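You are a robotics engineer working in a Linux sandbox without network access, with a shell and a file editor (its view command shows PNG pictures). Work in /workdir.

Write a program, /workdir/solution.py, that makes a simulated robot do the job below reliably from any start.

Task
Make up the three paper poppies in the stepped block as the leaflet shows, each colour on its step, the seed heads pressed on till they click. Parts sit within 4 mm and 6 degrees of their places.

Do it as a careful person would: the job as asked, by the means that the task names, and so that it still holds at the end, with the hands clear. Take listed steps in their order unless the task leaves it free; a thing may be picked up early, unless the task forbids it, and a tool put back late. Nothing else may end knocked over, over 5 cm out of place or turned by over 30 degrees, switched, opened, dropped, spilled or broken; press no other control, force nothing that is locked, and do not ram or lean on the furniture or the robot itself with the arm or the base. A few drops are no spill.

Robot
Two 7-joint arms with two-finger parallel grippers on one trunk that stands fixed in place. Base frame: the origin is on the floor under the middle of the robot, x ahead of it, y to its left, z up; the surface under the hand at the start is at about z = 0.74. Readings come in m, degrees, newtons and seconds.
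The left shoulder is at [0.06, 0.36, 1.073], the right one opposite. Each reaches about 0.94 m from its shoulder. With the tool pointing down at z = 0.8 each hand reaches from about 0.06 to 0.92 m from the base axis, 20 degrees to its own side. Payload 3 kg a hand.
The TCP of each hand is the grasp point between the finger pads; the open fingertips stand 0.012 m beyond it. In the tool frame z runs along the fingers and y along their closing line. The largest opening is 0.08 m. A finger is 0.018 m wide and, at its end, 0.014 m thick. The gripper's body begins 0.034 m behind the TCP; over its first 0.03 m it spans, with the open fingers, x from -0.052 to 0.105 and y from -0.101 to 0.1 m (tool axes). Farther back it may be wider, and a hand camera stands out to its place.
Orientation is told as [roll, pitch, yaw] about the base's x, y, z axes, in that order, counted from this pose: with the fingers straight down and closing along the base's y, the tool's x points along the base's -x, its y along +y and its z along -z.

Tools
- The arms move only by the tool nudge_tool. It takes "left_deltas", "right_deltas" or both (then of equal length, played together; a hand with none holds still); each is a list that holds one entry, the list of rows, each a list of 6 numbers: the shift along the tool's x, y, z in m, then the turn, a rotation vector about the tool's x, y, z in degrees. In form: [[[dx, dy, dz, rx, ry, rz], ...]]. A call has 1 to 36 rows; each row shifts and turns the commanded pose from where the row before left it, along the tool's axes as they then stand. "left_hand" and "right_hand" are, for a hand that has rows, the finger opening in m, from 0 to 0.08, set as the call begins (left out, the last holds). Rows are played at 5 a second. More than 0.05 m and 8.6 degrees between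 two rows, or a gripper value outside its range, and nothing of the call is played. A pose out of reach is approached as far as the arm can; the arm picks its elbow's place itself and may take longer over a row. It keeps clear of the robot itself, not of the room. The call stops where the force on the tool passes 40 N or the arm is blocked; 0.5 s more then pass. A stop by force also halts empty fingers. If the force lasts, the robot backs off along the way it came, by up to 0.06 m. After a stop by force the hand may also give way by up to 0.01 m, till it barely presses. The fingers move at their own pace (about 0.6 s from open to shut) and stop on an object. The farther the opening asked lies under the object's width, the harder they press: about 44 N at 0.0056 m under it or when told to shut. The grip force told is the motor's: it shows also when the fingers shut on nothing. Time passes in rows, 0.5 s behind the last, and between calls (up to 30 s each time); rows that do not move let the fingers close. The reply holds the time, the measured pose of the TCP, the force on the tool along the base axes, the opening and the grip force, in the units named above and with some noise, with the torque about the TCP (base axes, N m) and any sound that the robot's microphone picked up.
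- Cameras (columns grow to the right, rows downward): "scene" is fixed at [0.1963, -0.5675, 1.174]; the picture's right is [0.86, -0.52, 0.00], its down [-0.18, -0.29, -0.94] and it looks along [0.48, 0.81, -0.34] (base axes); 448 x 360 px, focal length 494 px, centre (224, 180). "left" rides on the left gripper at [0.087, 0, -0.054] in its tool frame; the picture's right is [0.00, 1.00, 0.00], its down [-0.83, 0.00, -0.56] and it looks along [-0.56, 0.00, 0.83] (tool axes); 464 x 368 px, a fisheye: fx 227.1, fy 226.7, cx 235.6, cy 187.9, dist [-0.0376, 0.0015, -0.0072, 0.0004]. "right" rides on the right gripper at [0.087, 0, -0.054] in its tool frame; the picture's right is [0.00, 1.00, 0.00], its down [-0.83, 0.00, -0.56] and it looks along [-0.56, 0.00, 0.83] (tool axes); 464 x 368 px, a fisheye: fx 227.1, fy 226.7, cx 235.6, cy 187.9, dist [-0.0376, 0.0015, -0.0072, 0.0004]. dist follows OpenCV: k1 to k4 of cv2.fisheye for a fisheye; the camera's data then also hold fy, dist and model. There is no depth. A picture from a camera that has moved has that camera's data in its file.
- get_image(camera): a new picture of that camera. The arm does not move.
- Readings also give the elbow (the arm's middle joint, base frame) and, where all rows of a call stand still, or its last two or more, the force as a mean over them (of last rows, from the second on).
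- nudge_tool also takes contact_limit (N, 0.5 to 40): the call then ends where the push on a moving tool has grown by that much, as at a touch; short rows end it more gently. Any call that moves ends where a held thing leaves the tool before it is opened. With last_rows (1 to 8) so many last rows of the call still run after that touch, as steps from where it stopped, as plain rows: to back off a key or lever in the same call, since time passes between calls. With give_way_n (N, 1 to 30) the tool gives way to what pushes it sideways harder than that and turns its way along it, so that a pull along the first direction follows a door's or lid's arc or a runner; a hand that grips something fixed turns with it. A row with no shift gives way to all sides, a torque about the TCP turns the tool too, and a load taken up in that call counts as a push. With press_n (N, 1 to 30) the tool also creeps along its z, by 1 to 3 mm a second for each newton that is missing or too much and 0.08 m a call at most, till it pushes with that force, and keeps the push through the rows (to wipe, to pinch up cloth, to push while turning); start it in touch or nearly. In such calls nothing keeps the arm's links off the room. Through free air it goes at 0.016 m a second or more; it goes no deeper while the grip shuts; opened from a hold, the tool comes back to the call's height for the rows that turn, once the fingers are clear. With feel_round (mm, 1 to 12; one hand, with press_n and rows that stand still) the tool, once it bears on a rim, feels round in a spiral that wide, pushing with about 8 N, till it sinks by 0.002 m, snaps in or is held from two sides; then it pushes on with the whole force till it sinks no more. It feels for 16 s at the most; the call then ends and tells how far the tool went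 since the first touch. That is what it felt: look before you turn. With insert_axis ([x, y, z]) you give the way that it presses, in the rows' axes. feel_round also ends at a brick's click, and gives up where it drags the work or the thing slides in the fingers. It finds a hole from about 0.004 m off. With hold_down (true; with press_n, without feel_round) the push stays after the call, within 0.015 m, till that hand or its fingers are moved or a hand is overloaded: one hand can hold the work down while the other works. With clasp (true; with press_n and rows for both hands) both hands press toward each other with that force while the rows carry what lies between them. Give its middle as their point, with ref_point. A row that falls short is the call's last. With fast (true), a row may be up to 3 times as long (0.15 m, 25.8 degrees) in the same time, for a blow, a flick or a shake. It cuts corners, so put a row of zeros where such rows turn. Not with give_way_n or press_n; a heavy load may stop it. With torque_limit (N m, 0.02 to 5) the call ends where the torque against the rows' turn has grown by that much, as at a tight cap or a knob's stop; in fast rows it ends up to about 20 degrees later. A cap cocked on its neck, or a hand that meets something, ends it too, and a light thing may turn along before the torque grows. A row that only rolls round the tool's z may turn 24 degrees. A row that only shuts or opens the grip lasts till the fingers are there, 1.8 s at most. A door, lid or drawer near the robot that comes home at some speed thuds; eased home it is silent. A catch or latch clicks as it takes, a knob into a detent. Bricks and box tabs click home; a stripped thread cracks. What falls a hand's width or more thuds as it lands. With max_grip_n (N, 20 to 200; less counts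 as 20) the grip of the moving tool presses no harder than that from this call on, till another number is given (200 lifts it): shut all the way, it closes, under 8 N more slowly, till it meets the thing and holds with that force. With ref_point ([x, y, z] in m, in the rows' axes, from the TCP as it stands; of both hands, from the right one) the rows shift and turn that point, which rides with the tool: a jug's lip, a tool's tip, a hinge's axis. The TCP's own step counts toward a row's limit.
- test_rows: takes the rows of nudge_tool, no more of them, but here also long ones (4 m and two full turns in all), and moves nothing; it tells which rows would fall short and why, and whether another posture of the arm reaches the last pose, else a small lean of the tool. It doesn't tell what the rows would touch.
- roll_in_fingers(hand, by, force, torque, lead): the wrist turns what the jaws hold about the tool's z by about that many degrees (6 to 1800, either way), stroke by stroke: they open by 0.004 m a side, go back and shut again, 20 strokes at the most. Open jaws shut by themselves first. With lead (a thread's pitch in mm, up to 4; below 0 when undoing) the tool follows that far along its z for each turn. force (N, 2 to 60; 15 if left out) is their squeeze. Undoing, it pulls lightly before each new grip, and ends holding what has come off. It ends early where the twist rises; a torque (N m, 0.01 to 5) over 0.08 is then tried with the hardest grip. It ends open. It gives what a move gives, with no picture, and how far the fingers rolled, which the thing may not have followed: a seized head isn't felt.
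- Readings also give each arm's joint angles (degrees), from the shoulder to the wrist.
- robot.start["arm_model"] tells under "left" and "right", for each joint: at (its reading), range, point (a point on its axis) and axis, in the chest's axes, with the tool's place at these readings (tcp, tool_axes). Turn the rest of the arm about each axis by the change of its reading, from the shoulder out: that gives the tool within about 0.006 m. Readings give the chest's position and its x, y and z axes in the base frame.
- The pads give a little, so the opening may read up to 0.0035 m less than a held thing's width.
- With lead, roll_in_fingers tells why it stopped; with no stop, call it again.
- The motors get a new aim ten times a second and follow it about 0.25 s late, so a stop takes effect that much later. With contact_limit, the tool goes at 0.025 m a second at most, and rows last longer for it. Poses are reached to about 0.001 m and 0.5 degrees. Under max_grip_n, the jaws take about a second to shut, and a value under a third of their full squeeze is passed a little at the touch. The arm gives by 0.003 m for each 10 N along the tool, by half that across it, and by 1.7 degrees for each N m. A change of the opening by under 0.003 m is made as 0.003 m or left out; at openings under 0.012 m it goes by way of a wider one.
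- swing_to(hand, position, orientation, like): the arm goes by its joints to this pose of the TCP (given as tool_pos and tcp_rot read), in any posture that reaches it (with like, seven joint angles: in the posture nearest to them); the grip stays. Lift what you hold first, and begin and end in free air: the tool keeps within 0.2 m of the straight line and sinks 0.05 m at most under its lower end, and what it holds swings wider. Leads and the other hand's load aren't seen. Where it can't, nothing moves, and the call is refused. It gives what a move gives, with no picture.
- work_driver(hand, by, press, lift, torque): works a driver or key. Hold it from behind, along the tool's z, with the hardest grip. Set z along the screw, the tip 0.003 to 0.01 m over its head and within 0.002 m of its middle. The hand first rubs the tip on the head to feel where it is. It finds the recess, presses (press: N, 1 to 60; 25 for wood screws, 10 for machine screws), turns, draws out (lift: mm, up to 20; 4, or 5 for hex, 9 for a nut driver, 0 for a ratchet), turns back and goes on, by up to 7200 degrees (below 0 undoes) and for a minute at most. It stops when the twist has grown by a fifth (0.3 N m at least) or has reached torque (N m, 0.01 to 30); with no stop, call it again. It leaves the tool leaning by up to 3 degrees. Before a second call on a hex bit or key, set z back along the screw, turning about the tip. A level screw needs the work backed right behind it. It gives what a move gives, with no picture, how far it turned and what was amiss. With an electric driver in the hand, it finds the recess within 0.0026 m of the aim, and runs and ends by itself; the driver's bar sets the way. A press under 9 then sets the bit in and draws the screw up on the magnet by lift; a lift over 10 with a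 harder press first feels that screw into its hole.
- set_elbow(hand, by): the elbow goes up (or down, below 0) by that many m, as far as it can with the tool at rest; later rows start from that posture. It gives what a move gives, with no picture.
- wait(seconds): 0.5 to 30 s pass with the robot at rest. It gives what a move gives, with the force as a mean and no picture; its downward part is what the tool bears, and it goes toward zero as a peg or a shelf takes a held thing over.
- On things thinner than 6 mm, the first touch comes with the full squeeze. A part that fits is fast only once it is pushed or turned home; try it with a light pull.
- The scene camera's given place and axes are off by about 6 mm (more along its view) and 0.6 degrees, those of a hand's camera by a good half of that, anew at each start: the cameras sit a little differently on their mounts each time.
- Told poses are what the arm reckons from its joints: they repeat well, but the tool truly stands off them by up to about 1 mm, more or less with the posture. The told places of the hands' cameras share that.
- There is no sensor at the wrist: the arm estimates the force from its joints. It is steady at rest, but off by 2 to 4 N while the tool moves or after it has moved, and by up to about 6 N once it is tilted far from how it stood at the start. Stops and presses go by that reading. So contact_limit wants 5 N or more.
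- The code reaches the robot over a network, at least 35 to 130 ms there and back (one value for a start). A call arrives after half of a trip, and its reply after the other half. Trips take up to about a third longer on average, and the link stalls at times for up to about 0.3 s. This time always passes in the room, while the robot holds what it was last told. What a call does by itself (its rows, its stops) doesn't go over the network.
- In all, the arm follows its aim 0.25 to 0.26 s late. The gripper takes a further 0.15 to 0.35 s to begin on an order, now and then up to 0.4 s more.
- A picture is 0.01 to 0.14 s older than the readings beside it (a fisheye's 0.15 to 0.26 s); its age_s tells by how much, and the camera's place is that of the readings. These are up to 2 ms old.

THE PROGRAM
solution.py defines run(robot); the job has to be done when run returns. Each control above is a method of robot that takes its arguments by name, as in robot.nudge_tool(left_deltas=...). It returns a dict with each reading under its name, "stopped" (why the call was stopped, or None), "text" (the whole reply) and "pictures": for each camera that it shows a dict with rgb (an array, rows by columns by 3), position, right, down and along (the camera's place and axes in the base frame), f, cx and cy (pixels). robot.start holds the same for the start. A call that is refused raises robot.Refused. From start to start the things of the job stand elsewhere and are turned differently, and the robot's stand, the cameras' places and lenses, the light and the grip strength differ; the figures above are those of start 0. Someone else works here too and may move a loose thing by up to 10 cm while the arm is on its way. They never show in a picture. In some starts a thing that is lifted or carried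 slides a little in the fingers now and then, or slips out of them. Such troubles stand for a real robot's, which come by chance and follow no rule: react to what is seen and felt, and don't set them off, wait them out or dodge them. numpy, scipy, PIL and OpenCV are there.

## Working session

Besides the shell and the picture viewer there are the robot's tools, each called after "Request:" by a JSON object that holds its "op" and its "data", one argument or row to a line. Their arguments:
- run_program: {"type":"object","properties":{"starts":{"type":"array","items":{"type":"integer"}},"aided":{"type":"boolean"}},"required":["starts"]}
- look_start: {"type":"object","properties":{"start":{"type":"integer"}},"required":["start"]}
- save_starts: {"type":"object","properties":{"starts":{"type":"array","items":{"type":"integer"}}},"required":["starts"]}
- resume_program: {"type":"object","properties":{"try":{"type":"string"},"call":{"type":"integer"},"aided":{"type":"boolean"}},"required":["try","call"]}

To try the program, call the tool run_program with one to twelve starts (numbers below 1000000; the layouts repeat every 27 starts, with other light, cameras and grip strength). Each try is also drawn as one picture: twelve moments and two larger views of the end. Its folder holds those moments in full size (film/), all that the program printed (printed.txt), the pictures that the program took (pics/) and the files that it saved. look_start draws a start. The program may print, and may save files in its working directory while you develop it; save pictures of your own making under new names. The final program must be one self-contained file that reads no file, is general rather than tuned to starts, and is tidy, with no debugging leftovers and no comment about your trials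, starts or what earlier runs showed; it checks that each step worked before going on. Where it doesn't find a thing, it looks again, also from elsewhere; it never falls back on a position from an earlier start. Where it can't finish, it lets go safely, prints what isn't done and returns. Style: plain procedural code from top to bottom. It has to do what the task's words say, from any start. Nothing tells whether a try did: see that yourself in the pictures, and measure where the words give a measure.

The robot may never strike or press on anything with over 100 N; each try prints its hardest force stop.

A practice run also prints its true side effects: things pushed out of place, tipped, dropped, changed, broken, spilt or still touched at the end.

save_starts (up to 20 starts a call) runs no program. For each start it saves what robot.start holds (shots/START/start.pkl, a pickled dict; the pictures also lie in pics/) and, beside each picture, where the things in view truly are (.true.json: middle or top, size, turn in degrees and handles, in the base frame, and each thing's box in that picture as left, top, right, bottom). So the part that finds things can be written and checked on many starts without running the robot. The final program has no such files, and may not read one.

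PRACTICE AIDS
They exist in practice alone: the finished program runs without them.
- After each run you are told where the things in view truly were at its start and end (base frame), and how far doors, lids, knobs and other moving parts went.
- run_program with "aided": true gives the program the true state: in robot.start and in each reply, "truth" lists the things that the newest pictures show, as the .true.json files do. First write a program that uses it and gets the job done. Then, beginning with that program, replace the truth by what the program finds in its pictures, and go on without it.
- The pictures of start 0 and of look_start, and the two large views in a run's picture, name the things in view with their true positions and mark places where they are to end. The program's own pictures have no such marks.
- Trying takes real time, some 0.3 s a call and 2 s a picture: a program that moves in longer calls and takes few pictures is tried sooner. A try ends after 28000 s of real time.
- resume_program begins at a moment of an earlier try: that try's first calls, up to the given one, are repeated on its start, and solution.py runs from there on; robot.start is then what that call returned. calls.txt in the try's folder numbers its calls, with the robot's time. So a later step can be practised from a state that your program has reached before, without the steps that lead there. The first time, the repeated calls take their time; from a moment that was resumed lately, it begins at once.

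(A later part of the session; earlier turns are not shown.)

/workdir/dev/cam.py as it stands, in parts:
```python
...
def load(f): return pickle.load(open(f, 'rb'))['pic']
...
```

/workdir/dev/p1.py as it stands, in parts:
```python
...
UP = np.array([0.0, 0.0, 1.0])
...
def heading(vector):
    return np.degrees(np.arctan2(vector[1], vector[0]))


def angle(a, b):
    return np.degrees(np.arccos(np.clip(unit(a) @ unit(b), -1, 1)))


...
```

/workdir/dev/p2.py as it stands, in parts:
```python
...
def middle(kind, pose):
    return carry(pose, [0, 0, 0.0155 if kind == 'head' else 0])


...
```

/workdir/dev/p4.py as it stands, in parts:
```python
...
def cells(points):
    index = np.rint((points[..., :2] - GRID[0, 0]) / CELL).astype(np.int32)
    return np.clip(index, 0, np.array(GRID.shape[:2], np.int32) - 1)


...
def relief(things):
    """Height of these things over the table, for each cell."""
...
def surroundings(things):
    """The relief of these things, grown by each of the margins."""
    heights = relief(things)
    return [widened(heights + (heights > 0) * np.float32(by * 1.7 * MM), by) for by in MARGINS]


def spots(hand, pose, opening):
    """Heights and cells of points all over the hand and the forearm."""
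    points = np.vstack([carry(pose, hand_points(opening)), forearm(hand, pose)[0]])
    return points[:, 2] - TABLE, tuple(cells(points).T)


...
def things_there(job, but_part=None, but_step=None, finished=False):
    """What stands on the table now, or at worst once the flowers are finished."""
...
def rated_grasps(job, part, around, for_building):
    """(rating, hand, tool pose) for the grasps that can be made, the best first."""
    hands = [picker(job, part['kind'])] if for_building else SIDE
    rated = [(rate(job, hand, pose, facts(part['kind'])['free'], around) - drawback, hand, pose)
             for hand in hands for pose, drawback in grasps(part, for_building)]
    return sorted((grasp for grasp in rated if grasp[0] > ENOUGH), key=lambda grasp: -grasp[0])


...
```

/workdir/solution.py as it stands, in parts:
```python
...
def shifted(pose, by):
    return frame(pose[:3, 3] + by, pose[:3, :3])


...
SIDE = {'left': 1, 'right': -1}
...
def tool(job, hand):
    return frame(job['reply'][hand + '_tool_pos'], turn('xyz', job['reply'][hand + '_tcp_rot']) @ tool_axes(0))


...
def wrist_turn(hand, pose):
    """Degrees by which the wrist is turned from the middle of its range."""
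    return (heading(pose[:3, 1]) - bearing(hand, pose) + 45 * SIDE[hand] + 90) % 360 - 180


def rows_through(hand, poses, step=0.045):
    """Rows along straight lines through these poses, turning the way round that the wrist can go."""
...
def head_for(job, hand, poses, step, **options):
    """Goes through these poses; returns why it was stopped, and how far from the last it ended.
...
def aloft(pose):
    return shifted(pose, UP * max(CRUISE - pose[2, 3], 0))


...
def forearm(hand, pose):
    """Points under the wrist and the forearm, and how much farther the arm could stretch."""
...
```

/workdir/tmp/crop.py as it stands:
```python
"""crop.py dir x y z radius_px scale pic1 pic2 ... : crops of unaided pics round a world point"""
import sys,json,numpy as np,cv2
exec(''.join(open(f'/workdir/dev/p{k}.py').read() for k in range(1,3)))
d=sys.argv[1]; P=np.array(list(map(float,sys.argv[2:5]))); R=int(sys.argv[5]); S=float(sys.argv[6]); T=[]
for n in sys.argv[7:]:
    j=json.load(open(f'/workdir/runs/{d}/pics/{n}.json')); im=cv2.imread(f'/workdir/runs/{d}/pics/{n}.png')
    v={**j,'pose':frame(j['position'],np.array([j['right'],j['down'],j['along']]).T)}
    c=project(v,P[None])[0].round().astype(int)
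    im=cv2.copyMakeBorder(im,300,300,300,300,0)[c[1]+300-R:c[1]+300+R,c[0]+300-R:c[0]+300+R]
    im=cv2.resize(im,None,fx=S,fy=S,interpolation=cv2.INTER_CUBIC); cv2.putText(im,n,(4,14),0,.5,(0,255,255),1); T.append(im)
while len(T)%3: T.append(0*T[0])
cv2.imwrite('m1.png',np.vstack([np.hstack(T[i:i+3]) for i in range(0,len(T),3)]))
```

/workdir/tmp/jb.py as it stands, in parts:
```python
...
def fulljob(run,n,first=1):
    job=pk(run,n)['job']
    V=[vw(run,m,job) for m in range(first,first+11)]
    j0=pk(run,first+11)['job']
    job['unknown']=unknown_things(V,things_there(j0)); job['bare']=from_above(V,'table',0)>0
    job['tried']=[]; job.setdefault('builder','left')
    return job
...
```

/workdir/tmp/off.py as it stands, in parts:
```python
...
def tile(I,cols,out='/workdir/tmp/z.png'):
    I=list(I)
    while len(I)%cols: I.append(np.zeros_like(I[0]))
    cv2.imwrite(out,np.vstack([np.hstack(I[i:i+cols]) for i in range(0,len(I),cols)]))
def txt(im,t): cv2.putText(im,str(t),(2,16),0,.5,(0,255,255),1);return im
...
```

View /workdir/tmp/m1.png

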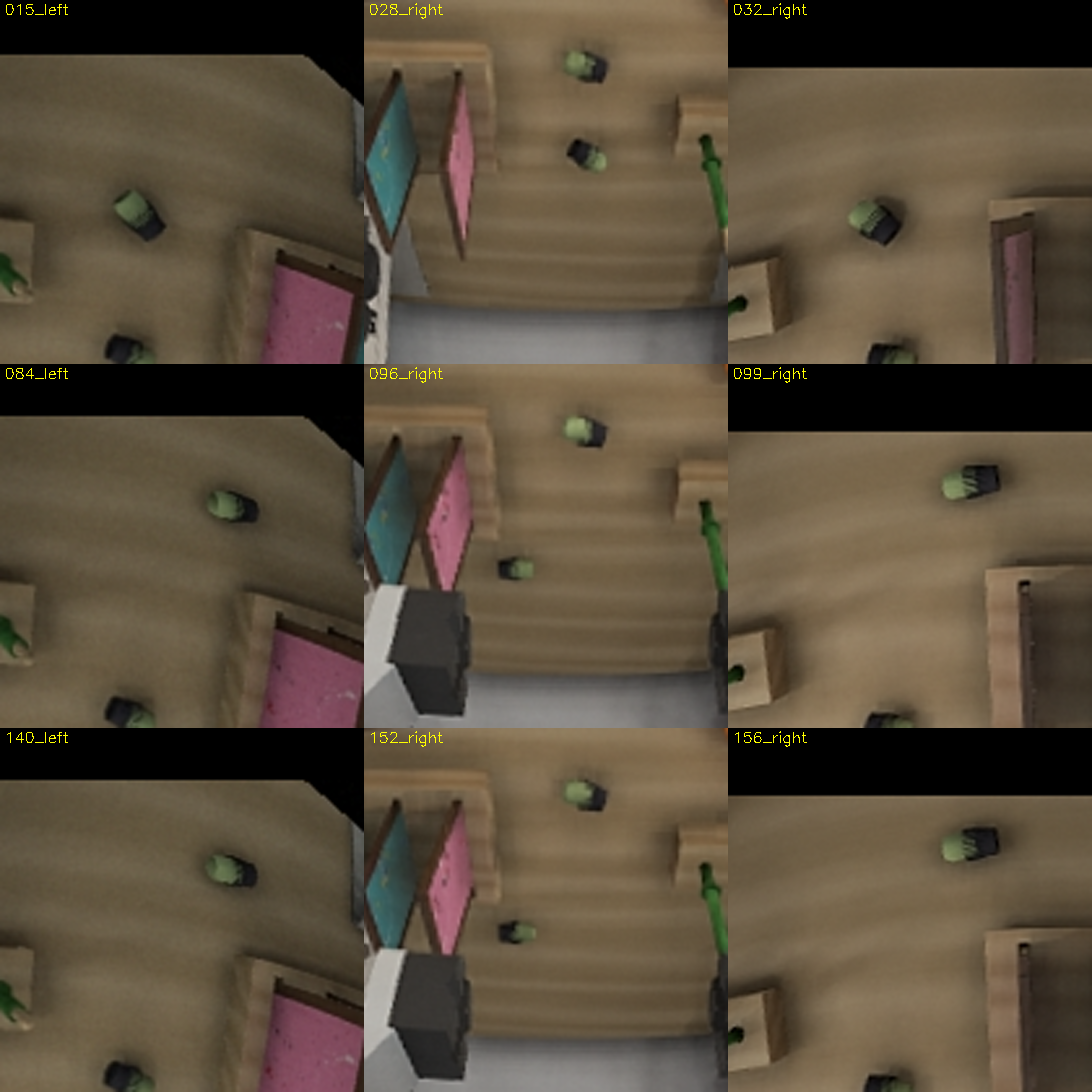

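```bash
cd /workdir/runs/045_start1006; sed -n '385,450p' calls.txt | awk '{printf "%s:%s:%s ",$1,$2,substr($4,1,3)}'; echo; python3 - <<'EOF'
import json,glob,numpy as np
for f in sorted(glob.glob('pics/*.json'))[-12:]:
    d=json.load(open(f)); 
    print(f[5:-5],np.round(d['position'],3),np.round(d['along'],2),np.round(d['right'],2))
EOF
cat printed.txt
```

```text
385:580.4:nud 386:582.1:nud 387:582.2:get 388:583.3:nud 389:583.4:get 390:583.9:tes 391:587.3:nud 392:589.7:nud 393:589.8:get 394:590.9:nud 395:594.2:nud 396:594.3:get 397:595.4:nud 398:599.6:nud 399:601.4:nud 400:604.5:nud 401:605.5:set 402:607.0:nud 403:607.1:get 404:608.4:nud 405:608.5:get 406:609.7:nud 407:610.9:nud 408:611.9:nud 409:613.6:nud 410:615.0:nud 411:617.5:nud 412:619.2:nud 413:619.3:get 414:620.4:nud 415:620.5:get 416:621.0:tes 417:624.7:nud 418:627.1:nud 419:627.2:get 420:628.3:nud 421:630.9:nud 422:631.0:get 423:632.1:nud 424:638.9:nud 425:640.5:nud 426:644.3:nud 427:645.3:nud 428:646.3:nud 429:648.1:nud 430:649.1:nud 431:650.1:nud 432:651.1:nud 433:652.1:nud 434:653.1:nud 435:654.1:nud 436:655.1:nud 437:656.1:nud 438:657.1:nud 439:658.1:nud 440:659.1:nud 441:660.1:nud 442:661.1:nud 443:662.1:nud 444:663.5:nud 445:665.9:nud 446:668.3:nud 447:670.7:nud 448:672.1:nud 449:677.6:nud 450:678.7:set 
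424_left [0.565 0.286 1.016] [ 0.21 -0.52 -0.83] [ 0.92  0.38 -0.  ]
429_left [0.54  0.278 0.968] [ 0.23 -0.51 -0.83] [0.92 0.4  0.01]
432_left [0.54  0.277 1.012] [ 0.23 -0.51 -0.83] [0.92 0.4  0.01]
435_left [0.518 0.268 1.012] [ 0.23 -0.5  -0.83] [0.92 0.4  0.01]
439_left [0.705 0.26  0.863] [ 0.54 -0.14 -0.83] [0.26 0.97 0.  ]
442_left [0.705 0.263 0.823] [ 0.54 -0.14 -0.83] [0.26 0.97 0.  ]
449_left [0.48  0.374 0.992] [ 0.55 -0.08 -0.83] [0.16 0.99 0.  ]
451_left [0.488 0.423 0.992] [ 0.55 -0.09 -0.83] [0.16 0.99 0.  ]
460_left [0.481 0.398 0.994] [ 0.57 -0.08 -0.82] [ 0.13  0.99 -0.  ]
462_left [0.478 0.373 0.994] [ 0.57 -0.08 -0.82] [ 0.13  0.99 -0.  ]
466_left [0.709 0.03  0.862] [ 0.15 -0.54 -0.83] [0.97 0.26 0.  ]
469_left [0.71  0.028 0.822] [ 0.14 -0.55 -0.82] [ 0.97  0.26 -0.  ]
collar: the collar is not where it was
small yellow: the left hand did not get there: out of reach
small yellow: the left hand did not get there: out of reach
small yellow: the left hand did not get there: out of reach
small yellow: the left hand did not get there: out of reach
small yellow: the left hand did not get there: out of reach
small yellow: the left hand did not get there: out of reach
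Not done: the small yellow of the yellow flower is not on, nor what comes after it
```

View /workdir/runs/045_start1006/film.png

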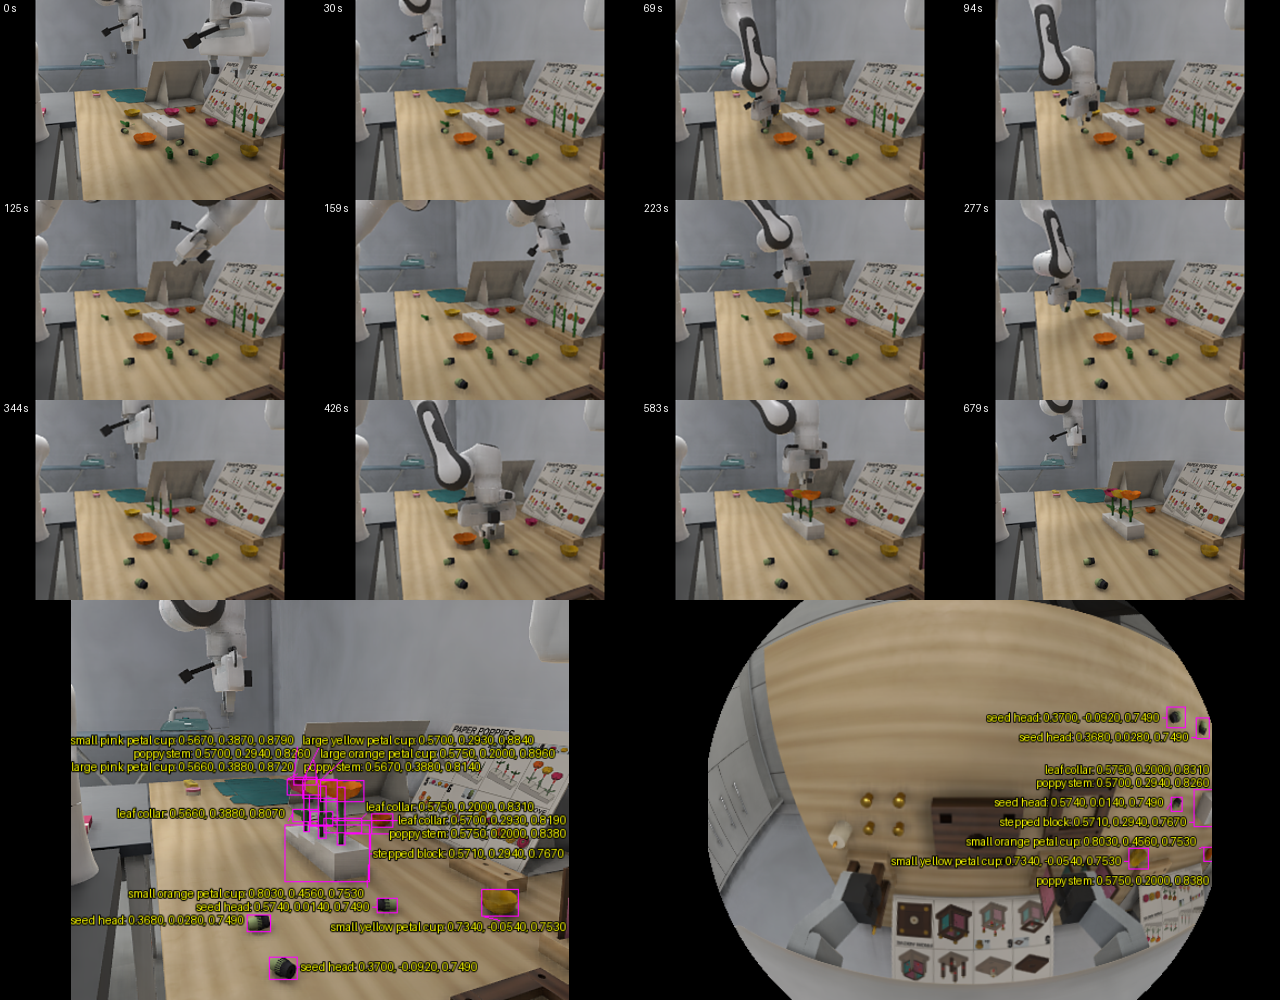

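```bash
cd /workdir; cat dev/p[1-5].py > solution.py; cat >> solution.py <<'EOF'


def run(robot):
    job = {'robot': robot, 'reply': robot.start, 'heard': []}
    job['aim'] = {hand: tool(job, hand) for hand in SIDE}
    show = lambda: print('\n'.join(l for l in job['reply']['text'].split('\n') if not l.startswith(('right', 'chest'))))
    show()
    t = tool(job, 'left')
    print('slack', forearm('left', t)[1], forearm('left', aloft(t))[1], wrist_turn('left', t))
    for goal in (aloft(t), shifted(t, [-0.03, 0.02, 0]), shifted(t, [-0.03, 0.02, 0.03])):
        print(robot.test_rows(left_deltas=[rows_through('left', [t, goal])]))
    print(head_for(job, 'left', [aloft(t)], 0.015)); show()
    job['reply'] = robot.set_elbow(hand='left', by=0.2); show()
    print(head_for(job, 'left', [aloft(t)], 0.015)); show()
EOF
```

```text
(no output)
```

Request:
{"op": "resume_program", "data": {
  "try": "045_start1006",
  "call": 426
}}

```text
start 1006: the program ran to its end; ended at 651 s after 6 calls; force stops 0; side effects: poppy inner1 is still touched; picture: runs/046_start1006/film.png
truly, at the start (base frame, m): stepped block middle [0.571, 0.294, 0.767], turned 92.0 degrees; poppy stem middle [0.808, 0.116, 0.814], turned -88.0 degrees; leaf collar middle [0.439, 0.358, 0.751], turned 124.0 degrees; large orange petal cup middle [0.455, 0.15, 0.754], turned -90.0 degrees; small orange petal cup middle [0.803, 0.456, 0.753], turned 32.0 degrees; poppy stem middle [0.81, 0.064, 0.814], turned -88.0 degrees; leaf collar middle [0.496, 0.021, 0.751], turned -103.0 degrees; large yellow petal cup middle [0.498, 0.501, 0.754], turned 76.0 degrees; small yellow petal cup middle [0.733, -0.054, 0.753], turned 5.0 degrees; poppy stem middle [0.813, 0.013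, 0.814], turned -88.0 degrees; leaf collar middle [0.589, -0.053, 0.751], turned 21.0 degrees; large pink petal cup middle [0.691, 0.451, 0.754], turned 19.0 degrees; small pink petal cup middle [0.789, 0.242, 0.753], turned -150.0 degrees; seed head middle [0.574, 0.014, 0.749], turned -19.0 degrees; seed head middle [0.412, 0.282, 0.749], turned -62.0 degrees; seed head middle [0.566, 0.099, 0.749], turned -152.0 degrees
truly, at the end (base frame, m): stepped block middle [0.571, 0.294, 0.767], turned 92.0 degrees; poppy stem middle [0.567, 0.388, 0.814], turned -56.0 degrees; leaf collar middle [0.566, 0.388, 0.807], turned 113.0 degrees; large orange petal cup middle [0.575, 0.2, 0.896], turned -51.0 degrees; small orange petal cup middle [0.803, 0.456, 0.753], turned 32.0 degrees; poppy stem middle [0.57, 0.294, 0.826], turned -71.0 degrees; leaf collar middle [0.575, 0.2, 0.831], turned -54.0 degrees; large yellow petal cup middle [0.57, 0.293, 0.884], turned 21.0 degrees; small yellow petal cup middle [0.725, -0.038, 1.015], turned 8.0 degrees; poppy stem middle [0.575, 0.2, 0.838], turned -101.0 degrees; leaf collar middle [0.57, 0.293, 0.819], turned 41.0 degrees; large pink petal cup middle [0.566, 0.388, 0.872], turned 19.0 degrees; small pink petal cup middle [0.567, 0.387, 0.879], turned -143.0 degrees; seed head middle [0.574, 0.014, 0.749], turned -19.0 degrees; seed head middle [0.368, 0.028, 0.749], turned -89.0 degrees; seed head middle [0.37, -0.092, 0.749], turned 29.0 degrees
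er_force: 0.1
left_joint angles: [31.5, 73.4, -8.2, 5.7, 7.9, 101.2, -42.6]
left_elbow: [0.3439, 0.2, 1.0849]
left hand out of reach, approached as far as the arm can: row 6 (row 6: joint 4 at its end (1 is at the shoulder); short by 0.023 m and 2.0 degrees)
left joints allow a turn about the tool's z of: [160.0, -160.0]
slack 0.01161421185023015 0.01161421185023015 2.7414541368526386
{'stopped': None, 'text': 'every row is in reach', 'every row is in reach': '', 'pictures': {}}
{'stopped': None, 'text': 'left hand would fall short: row 1 (row 1: joint 4 at its end (1 is at the shoulder); short by 0.035 m and 0.0 degrees; another posture of the arm reaches the last pose)', 'left hand would fall short': 'row 1 (row 1: joint 4 at its end (1 is at the shoulder); short by 0.035 m and 0.0 degrees; another posture of the arm reaches the last pose)', 'pictures': {}}
{'stopped': None, 'text': 'left hand would fall short: row 1, 2 (row 1: joint 4 at its end (1 is at the shoulder); short by 0.021 m and 0.0 degrees; another posture of the arm reaches the last pose)', 'left hand would fall short': 'row 1, 2 (row 1: joint 4 at its end (1 is at the shoulder); short by 0.021 m and 0.0 degrees; another posture of the arm reaches the last pose)', 'pictures': {}}
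(None, np.float64(0.00019999999999997797))
time_s: 645.6
left_tool_pos: [0.7246, -0.0384, 1.0302]
left_tcp_rot: [-0.1, 0.3, -73.2]
left_contact_force: [0.9, -0.8, 0.3]
left_mean force: [0.91, -0.83, 0.28]
left_wrist_torque: [-0.2, 0.25, -0.28]
left_opening: 0.0161
left_finger_force: 0.1
left_joint angles: [31.5, 73.4, -8.2, 5.7, 7.9, 101.2, -42.6]
left_elbow: [0.3439, 0.2, 1.0849]
left joints allow a turn about the tool's z of: [160.0, -160.0]
time_s: 649.4
left_tool_pos: [0.7247, -0.039, 1.0303]
left_tcp_rot: [-0.1, 0.4, -73.2]
left_contact_force: [1.7, 0.0, -1.4]
left_wrist_torque: [-0.08, 0.36, -0.36]
left_opening: 0.0161
left_finger_force: 0.0
left_joint angles: [33.4, 73.8, -37.7, 6.3, 36.6, 101.6, -43.8]
left_elbow: [0.356, 0.2248, 1.0991]
left hand out of reach, approached as far as the arm can: row 1
(None, np.float64(0.0006164414002968973))
time_s: 651.2
left_tool_pos: [0.7247, -0.039, 1.0303]
left_tcp_rot: [-0.1, 0.4, -73.2]
left_contact_force: [1.8, 0.0, -1.4]
left_wrist_torque: [-0.08, 0.37, -0.36]
left_opening: 0.0162
left_finger_force: 0.1
left_joint angles: [33.4, 73.8, -37.7, 6.3, 36.6, 101.6, -43.8]
left_elbow: [0.356, 0.2248, 1.0991]
left joints allow a turn about the tool's z of: [160.0, -160.0]
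```

```bash
cd /workdir; cp tmp/final_v1.py solution.py; cd tmp; python3 - <<'EOF'
import pickle,numpy as np
c=np.array([pickle.load(open(f'/workdir/shots/{k}/start.pkl','rb'))['chest position'] for k in range(40)]); print(c.min(0),c.max(0))
import json,glob
for f in sorted(glob.glob('/workdir/runs/045_start1004/pics/*right.json')):
    d=json.load(open(f))
    if d['position'][0]>.6: print(f[-14:-5],np.round(d['position'],3),np.round(d['along'],2),np.round(d['right'],2))
EOF
```

```text
[-2.0000e-04 -2.0000e-04  1.0728e+00] [2.0000e-04 2.0000e-04 1.0731e+00]
034_right [ 0.867 -0.119  1.105] [-0.56 -0.   -0.83] [ 0. -1. -0.]
037_right [ 0.654 -0.149  1.105] [ 0.56  0.   -0.83] [-0.  1.  0.]
288_right [ 0.867 -0.119  1.103] [-0.56  0.   -0.83] [-0. -1. -0.]
290_right [ 0.654 -0.148  1.103] [ 0.56 -0.   -0.83] [ 0.  1. -0.]
325_right [ 0.867 -0.118  1.104] [-0.56 -0.   -0.83] [ 0. -1. -0.]
327_right [ 0.654 -0.149  1.104] [ 0.56  0.   -0.83] [-0.  1.  0.]
367_right [ 0.867 -0.118  1.102] [-0.56 -0.   -0.83] [ 0.01 -1.    0.  ]
369_right [ 0.654 -0.15   1.102] [ 0.56  0.01 -0.83] [-0.    1.    0.01]
436_right [ 0.868 -0.12   1.103] [-0.57  0.   -0.82] [-0. -1. -0.]
438_right [ 0.654 -0.149  1.103] [ 0.56 -0.   -0.83] [-0.  1. -0.]
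830_right [ 0.867 -0.118  1.103] [-0.56 -0.   -0.83] [ 0.01 -1.   -0.  ]
832_right [ 0.654 -0.148  1.103] [ 0.56  0.   -0.83] [-0.  1.  0.]
925_right [ 0.867 -0.12   1.104] [-0.56  0.   -0.83] [-0. -1.  0.]
928_right [ 0.654 -0.149  1.104] [ 0.56 -0.   -0.83] [ 0.  1. -0.]
953_right [ 0.781 -0.23   1.104] [-0.4   0.4  -0.82] [-0.71 -0.71 -0.01]
955_right [ 0.619 -0.26   1.104] [ 0.4   0.4  -0.82] [-0.71  0.71  0.  ]
960_right [ 0.926 -0.083  0.879] [-0.18 -0.1  -0.98] [ 0.48 -0.87  0.  ]
964_right [ 0.924 -0.082  0.839] [-0.19 -0.09 -0.98] [ 0.45 -0.89 -0.  ]
974_right [ 0.661 -0.146  0.884] [ 0.07  0.2  -0.98] [-0.95  0.32  0.  ]
```

View /workdir/runs/045_start1004/film.png

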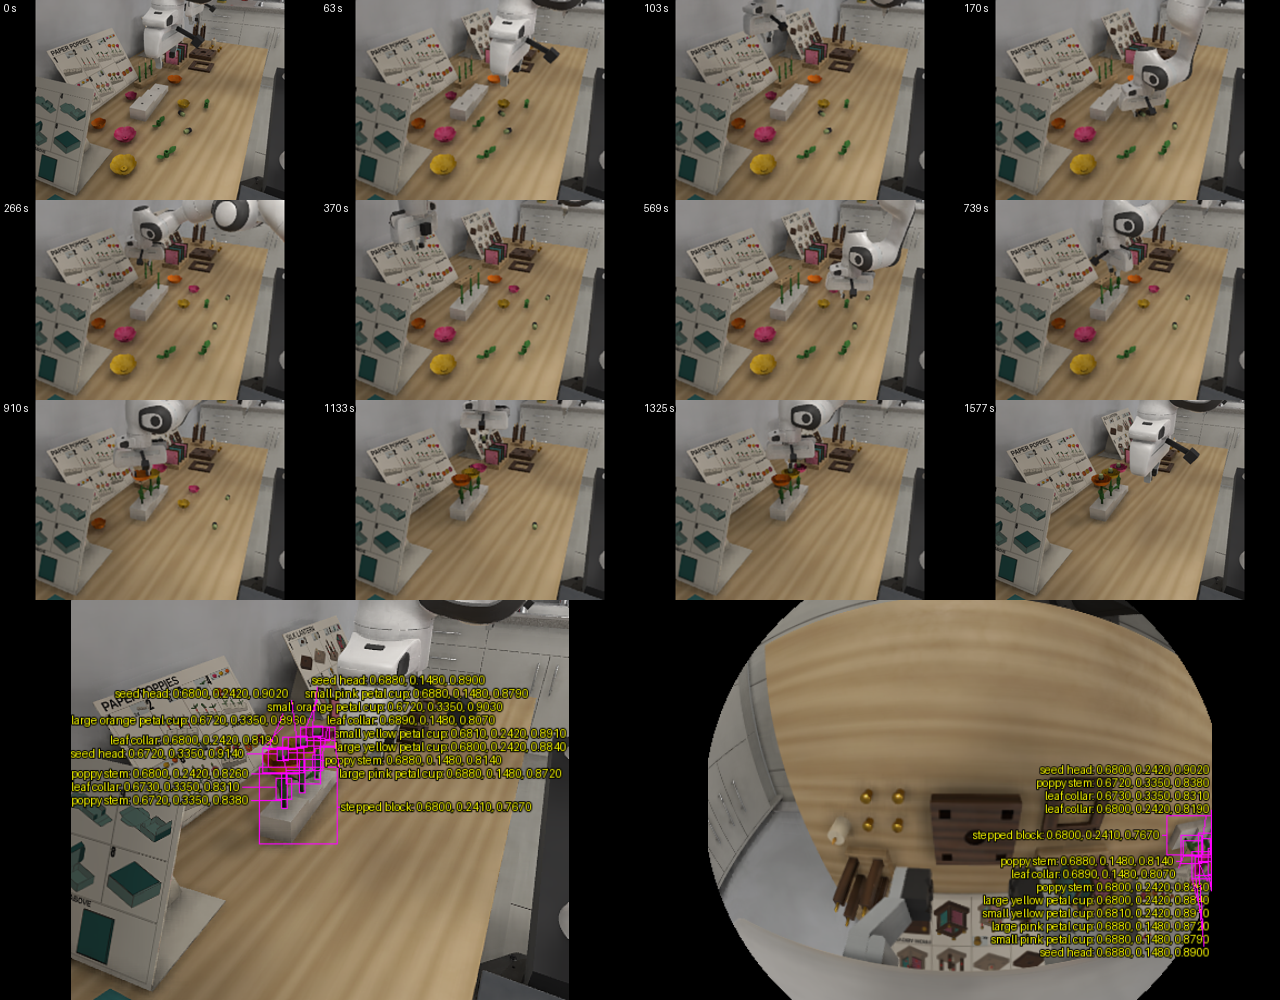

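```bash
cd /workdir/tmp; python3 crop.py 045_start1004 .84 -.12 .78 130 1.6 030_right 034_right 037_right 953_right 955_right 960_right 2>&1 | tail -1; ls ../runs/045_start1004/pics | grep png | sed -n 8,16p; cat jb.py; cat off.py | head -60
```

```text
015_left.png
019_left.png
021_left.png
026_right.png
030_right.png
034_right.png
037_right.png
044_left.png
048_left.png
from off import *
def fulljob(run,n,first=1):
    job=pk(run,n)['job']
    V=[vw(run,m,job) for m in range(first,first+11)]
    j0=pk(run,first+11)['job']
    job['unknown']=unknown_things(V,things_there(j0)); job['bare']=from_above(V,'table',0)>0
    job['tried']=[]; job.setdefault('builder','left')
    return job
def mapimg(job,extra=()):
    h=relief(things_there(job)); u=job['unknown'][0]
    im=np.dstack([np.clip(u*900,0,255),np.clip(h*2500,0,255),job['bare']*50]).astype(np.uint8)
    im=np.ascontiguousarray(im[::-1,::-1]); im=cv2.resize(im,None,fx=1.4,fy=1.4,interpolation=cv2.INTER_NEAREST)
    return im
if __name__=='__main__':
    job=fulljob((20,12),60)
    for p in job['loose']:
        if p['kind']=='collar':
            print(p['pose'][:3,3],heading(p['pose'][:3,0]))
            ar=surroundings(things_there(job,p))
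            print([(round(r,1),h,round(heading(q[:3,1])-90)) for r,h,q in rated_grasps(job,p,ar,True)])
            print([(round(r,1),h,round(heading(q[:3,1])-90)) for r,h,q in rated_grasps(job,p,ar,False)][:5])
            around = surroundings(things_there(job, p, 0))
            for r,h,q in rated_grasps(job,p,ar,True):
                held=np.linalg.inv(q)@p['pose']
                for spin in (0,180):
                    P=seat_of(job,'collar',0,'let_go',spin)@np.linalg.inv(held)
                    print('  ',spin,rate(job,'left',P,.028,around),wrist_turn('left',P),forearm('left',P)[1])
    print(job['built'],job['block'][:3,3],heading(job['block'][:3,0]))
    tile([mapimg(job),mapimg(fulljob((20,11),14))],2)
import sys,os,pickle; sys.path[:0]=['/workdir/dev','/workdir/tmp']
import glob
for f in sorted(glob.glob('/workdir/dev/p[1-9].py')): exec(compile(open(f).read(),f,'exec'))
np.set_printoptions(precision=2,suppress=True,linewidth=200)
def ld(f): return pickle.load(open(f,'rb'))
def toolpose(st,h): return frame(st[h+'_tool_pos'],turn('xyz',st[h+'_tcp_rot'])@np.diag([-1.,1,-1]))
def woodof(pic): return np.median(pic['rgb'][20:200,90:380].reshape(-1,3).astype(np.float32),0)
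def draw(view,items,span=None,n=400,gain=150):
    """zoom on items [(shape,pose)]"""
    allp=np.vstack([carry(p,q) for s,p in items[:1] for q,_ in s]);uv=project(view,allp)
    c=(uv.min(0)+uv.max(0))/2;span=span or max(uv.max(0)-uv.min(0))*1.15+10;sc=n/span
    u,v=np.meshgrid(np.arange(n),np.arange(n))
    m=np.stack([c[0]-(u-n/2)/sc,c[1]-(v-n/2)/sc],-1).astype(np.float32)
    im=cv2.remap(view['rgb'],m[...,0],m[...,1],cv2.INTER_CUBIC)
    im=np.ascontiguousarray(np.clip(im*[1.17,1,.75]*gain,0,255).astype(np.uint8)[:,:,::-1])
    for s,p in items:
        P,N,px,off=edges(s,p,view,2.5)
        for q,o in zip(project(view,P),off):
            x=((c-q)*sc+n/2).round().astype(int)
            cv2.circle(im,tuple(int(a) for a in x),1,(255,255,0) if abs(o)<1.5 else (0,0,255),-1)
    return im
def tile(I,cols,out='/workdir/tmp/z.png'):
    I=list(I)
    while len(I)%cols: I.append(np.zeros_like(I[0]))
    cv2.imwrite(out,np.vstack([np.hstack(I[i:i+cols]) for i in range(0,len(I),cols)]))
def txt(im,t): cv2.putText(im,str(t),(2,16),0,.5,(0,255,255),1);return im
def dpose(a,b):
    d=np.linalg.inv(a)@b;return np.r_[d[:3,3]*1000,Rotation.from_matrix(d[:3,:3]).as_rotvec(degrees=True)]
def kind(t):
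    n=t['name']
    return n.replace(' petal cup','') if 'cup' in n else n.split()[-1]
def truepose(t):
    k=kind(t);c=np.array(t['centre']);z0=t['foot_top_z'][0]
    if k=='head' and t['tilt']>45:
        R=turn('z',t['yaw'])@turn('y',90);return frame(c-R[:,2]*.0155,R)
    return frame([c[0],c[1],z0],turn('z',t['yaw']))
def descend(cost,x,step=.5,rounds=3):
    x=np.array(x,float);c=cost(x)
    for r in range(rounds):
        for i in range(len(x)):
            for sg in(1,-1):
                ok=False
                while True:
                    y=x.copy();y[i]+=sg*step;d=cost(y)
                    if d<c: x,c,ok=y,d,True
                    else: break
                if ok: break
        step*=.6
    return x,c
def ecost(o,cap=2.5): return np.minimum(np.nan_to_num(o,nan=cap)**2,cap*cap)
def surveyviews(run,pat='s*.pkl'):
    D=[ld(f) for f in sorted(glob.glob(f'/workdir/runs/{run}/{pat}'))];V=[];TR={}
    for h,ds in(('left',D[:6]),('right',D[6:])):
        wood=woodof(ds[0]['pic']);M,q=camera_mount([d['pic'] for d in ds],wood)
        for d in ds:
            T=toolpose(d['state'],h);V.append(hide(make_view(d['pic'],T@M,wood),finger_pieces(.08)+PALM,T))
            for t in d['truth']: TR[t['name'],tuple(t['centre'])]=t
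    return V,list(TR.values())
def report(k,found,TR):
    o=[]
```

View /workdir/tmp/m1.png

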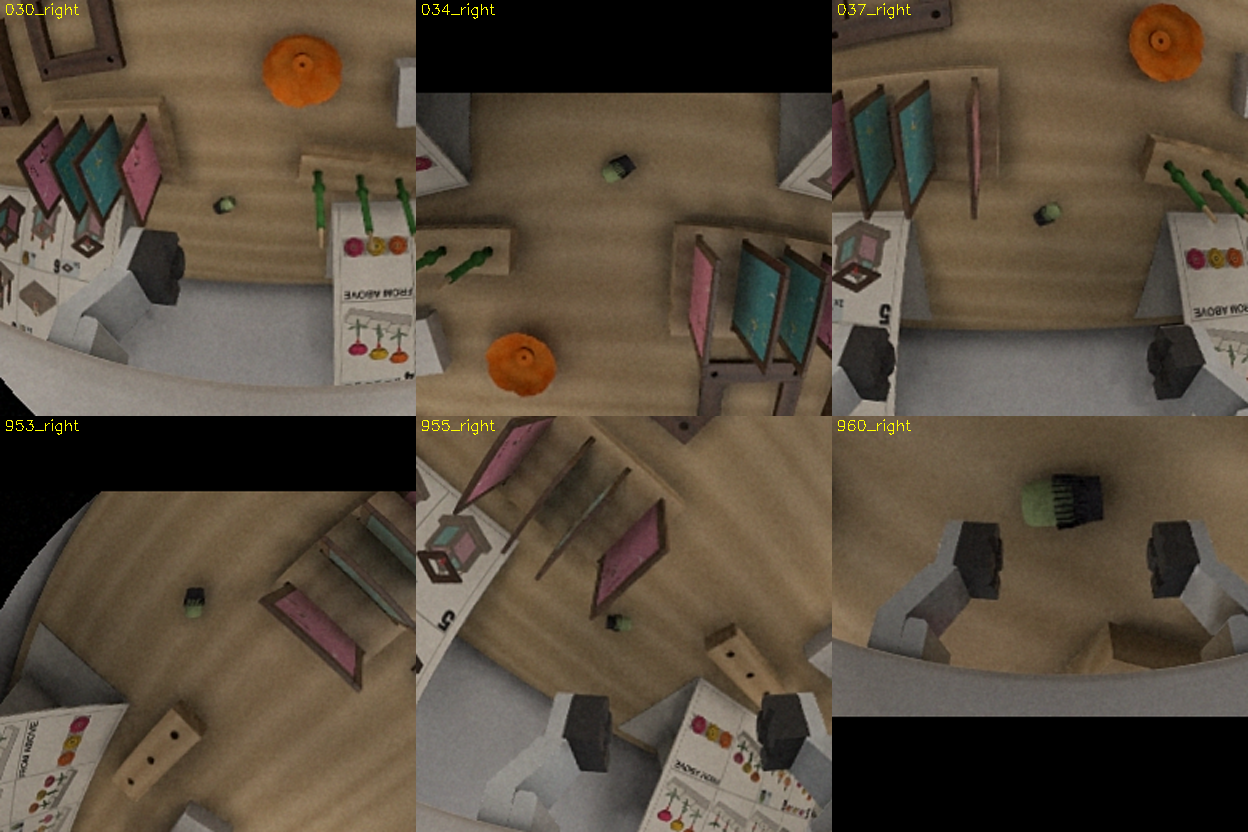

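```bash
cd /workdir/tmp; sed -n 60,100p off.py; cat > far.py <<'EOF'
from jb import *
import sys
def show(run,items=()):
    job=fulljob(run,12)
    far=max((p for p in job['loose'] if p['kind']=='head'),key=lambda p:p['pose'][0,3])
    job['loose']=[p for p in job['loose'] if p['kind']!='stem']
    ar=surroundings(things_there(job,far))
    c=middle('head',far['pose']); print(run,c*1000,heading(far['pose'][:3,2]))
    G=rated_grasps(job,far,ar,False)
    for r,h,q in G[:8]:
        hh,at=spots(h,q,.044); d=[np.maximum(l[at]-hh,0) for l in job['unknown']]
        print('  %.1f'%r,h,'yaw %.0f pitch %.0f'%(heading(q[:3,1])-90,angle(q[:3,2],-UP)),'slack %.3f %.3f'%(forearm(h,q)[1],forearm(h,aloft(q))[1]),'n',[int((x>0).sum()) for x in d],'depth',[round(x.max()*1000) for x in d])
    u=job['unknown'][0]; hk=relief(things_there(job))
    im=cv2.applyColorMap(np.clip(np.maximum(u,hk)*950,0,255).astype(np.uint8),cv2.COLORMAP_TURBO)
    S=4; im=cv2.resize(im,None,fx=S,fy=S,interpolation=cv2.INTER_NEAREST)
    r,h,q=G[0]; hh,at=spots(h,q,.044)
    for z,i,j in zip(hh,*at):
        if z<.16: cv2.circle(im,(int(j*S+2),int(i*S+2)),1,(0,0,255) if z<u[i,j] else (255,255,255),-1)
    i,j=cells(c); im=cv2.copyMakeBorder(im,300,300,300,300,0)[i*S+300-260:i*S+300+160,j*S+300-240:j*S+300+240]
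    return txt(np.ascontiguousarray(im[::-1,::-1]),run)
if __name__=='__main__':
    tile([show(r) for r in ((41,86),(41,85),(43,58),(41,49),(41,41),(44,90))],3)
EOF
python3 far.py
```

```text
    o=[]
    for p,q in found:
        ts=[t for t in TR if kind(t)==k];c=middle(k,p)
        t=min(ts,key=lambda t:np.linalg.norm(c[:2]-t['centre'][:2]));e=np.linalg.norm(c[:2]-t['centre'][:2])*1000
        ax=p[:3,2] if k=='head' else p[:3,0];per={'collar':180}.get(k,360)
        ye=(heading(ax)-t['yaw']+per/2)%per-per/2 if k in('head','collar','block') else 0
        o.append(f'{q:.2f}/{e:.1f}mm/{ye:.0f}' if e<15 else f'[{q:.2f} FALSE {c[0]:.2f},{c[1]:.2f}]')
    return f'{k}: '+'  '.join(o)

def rdir(run):
    return glob.glob(f'/workdir/runs/{run[0]:03d}_start{run[1]}' if isinstance(run,tuple) else f'/workdir/runs/{run:03d}_start*')[0]
def pk(run,n):
    return ld(f'{rdir(run)}/p{n:03d}.pkl')
def vw(run,n,job=None):
    d=pk(run,n);job=job or d['job'];h=d['hand']
    return view_of(job,h,d['pic'],toolpose(d['state'],h),d['state'][h+'_opening'])
def raw(run,ns,cols=3,sc=1.2):
    I=[]
    for n in ns:
        d=pk(run,n);i=cv2.resize(d['pic']['rgb'][::-1,::-1,::-1],None,fx=sc,fy=sc,interpolation=cv2.INTER_CUBIC)
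        i=np.clip(i*(150/np.percentile(i,80)),0,255).astype(np.uint8)
        I.append(txt(np.ascontiguousarray(i),f"{n} {d['hand']} {d['why'][-3]}"))
    tile(I,cols)
(41, 86) [ 872.55 -109.12  748.95] 128.85594071763347
  -4.6 right yaw -151 pitch 22 slack 0.011 0.018 n [9, 23, 80, 249] depth [15, 68, 171, 204]
  -5.9 right yaw -151 pitch 26 slack 0.019 0.031 n [12, 33, 111, 342] depth [26, 70, 182, 214]
  -6.3 right yaw -211 pitch 45 slack 0.014 0.037 n [13, 37, 107, 233] depth [108, 114, 114, 114]
  -6.4 right yaw -211 pitch 38 slack 0.009 0.025 n [18, 49, 130, 258] depth [104, 109, 109, 109]
  -6.7 right yaw 29 pitch 22 slack 0.011 0.018 n [26, 63, 187, 406] depth [121, 121, 171, 204]
  -6.7 right yaw -211 pitch 34 slack 0.006 0.018 n [23, 58, 146, 269] depth [102, 107, 107, 107]
  -7.5 right yaw -151 pitch 30 slack 0.025 0.042 n [14, 59, 173, 479] depth [70, 119, 182, 224]
  -7.7 right yaw 39 pitch 22 slack 0.008 0.014 n [80, 150, 276, 450] depth [121, 121, 157, 241]
(41, 85) [863.54   8.29 748.99] 49.78576698092511
  -8.6 left yaw -210 pitch 38 slack 0.010 0.038 n [1, 13, 54, 152] depth [43, 88, 109, 109]
  -9.0 left yaw -210 pitch 34 slack 0.006 0.028 n [4, 17, 67, 172] depth [48, 88, 107, 107]
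  -10.8 right yaw -150 pitch 38 slack 0.004 0.031 n [86, 189, 440, 769] depth [95, 102, 109, 116]
(43, 58) [864.28   8.92 748.92] 50.64211557552498
  -8.5 left yaw -209 pitch 34 slack 0.006 0.028 n [13, 29, 91, 213] depth [52, 92, 107, 107]
  -9.2 left yaw -209 pitch 38 slack 0.010 0.038 n [10, 24, 76, 189] depth [54, 94, 109, 109]
  -11.1 right yaw -149 pitch 38 slack 0.003 0.030 n [81, 188, 456, 817] depth [89, 95, 109, 118]
(41, 49) [ 806.29 -131.33  749.01] 126.36794517777898
  -2.7 right yaw -254 pitch 12 slack 0.015 0.006 n [0, 8, 120, 450] depth [0, 127, 180, 184]
  -3.2 right yaw -74 pitch 12 slack 0.015 0.006 n [0, 6, 103, 386] depth [0, 127, 129, 152]
  -5.2 right yaw -254 pitch 22 slack 0.011 0.005 n [3, 17, 71, 263] depth [38, 52, 124, 169]
  -6.2 right yaw -254 pitch 26 slack 0.009 0.005 n [3, 19, 70, 216] depth [24, 48, 124, 160]
  -8.4 right yaw -74 pitch 0 slack 0.017 0.007 n [38, 160, 385, 813] depth [92, 132, 132, 155]
  -9.0 right yaw 46 pitch 0 slack 0.017 0.007 n [63, 147, 308, 603] depth [86, 161, 201, 212]
  -9.0 right yaw -254 pitch 0 slack 0.017 0.007 n [26, 130, 399, 863] depth [92, 201, 201, 201]
  -9.7 right yaw 36 pitch 0 slack 0.017 0.007 n [79, 180, 365, 739] depth [86, 121, 161, 212]
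(41, 41) [856.43 -16.6  748.92] 17.85921667880302
  -0.4 right yaw -162 pitch 26 slack 0.003 0.016 n [0, 0, 0, 0] depth [0, 0, 0, 0]
(44, 90) [591.88 233.81 748.99] -115.06780111466395
  2.7 left yaw -15 pitch 12 slack 0.282 0.279 n [0, 0, 0, 0] depth [0, 0, 0, 0]
  2.4 left yaw -25 pitch 22 slack 0.301 0.315 n [0, 0, 0, 0] depth [0, 0, 0, 0]
  2.4 left yaw -15 pitch 22 slack 0.302 0.316 n [0, 0, 0, 0] depth [0, 0, 0, 0]
  2.4 right yaw -195 pitch 12 slack 0.018 0.012 n [0, 0, 0, 0] depth [0, 0, 0, 0]
  2.3 right yaw -195 pitch 22 slack 0.028 0.028 n [0, 0, 0, 0] depth [0, 0, 0, 0]
  2.2 right yaw -205 pitch 22 slack 0.017 0.014 n [0, 0, 0, 0] depth [0, 0, 0, 0]
  2.2 right yaw -15 pitch 12 slack 0.018 0.012 n [0, 0, 0, 0] depth [0, 0, 0, 0]
  2.2 right yaw -195 pitch 26 slack 0.031 0.034 n [0, 0, 0, 0] depth [0, 0, 0, 0]
```

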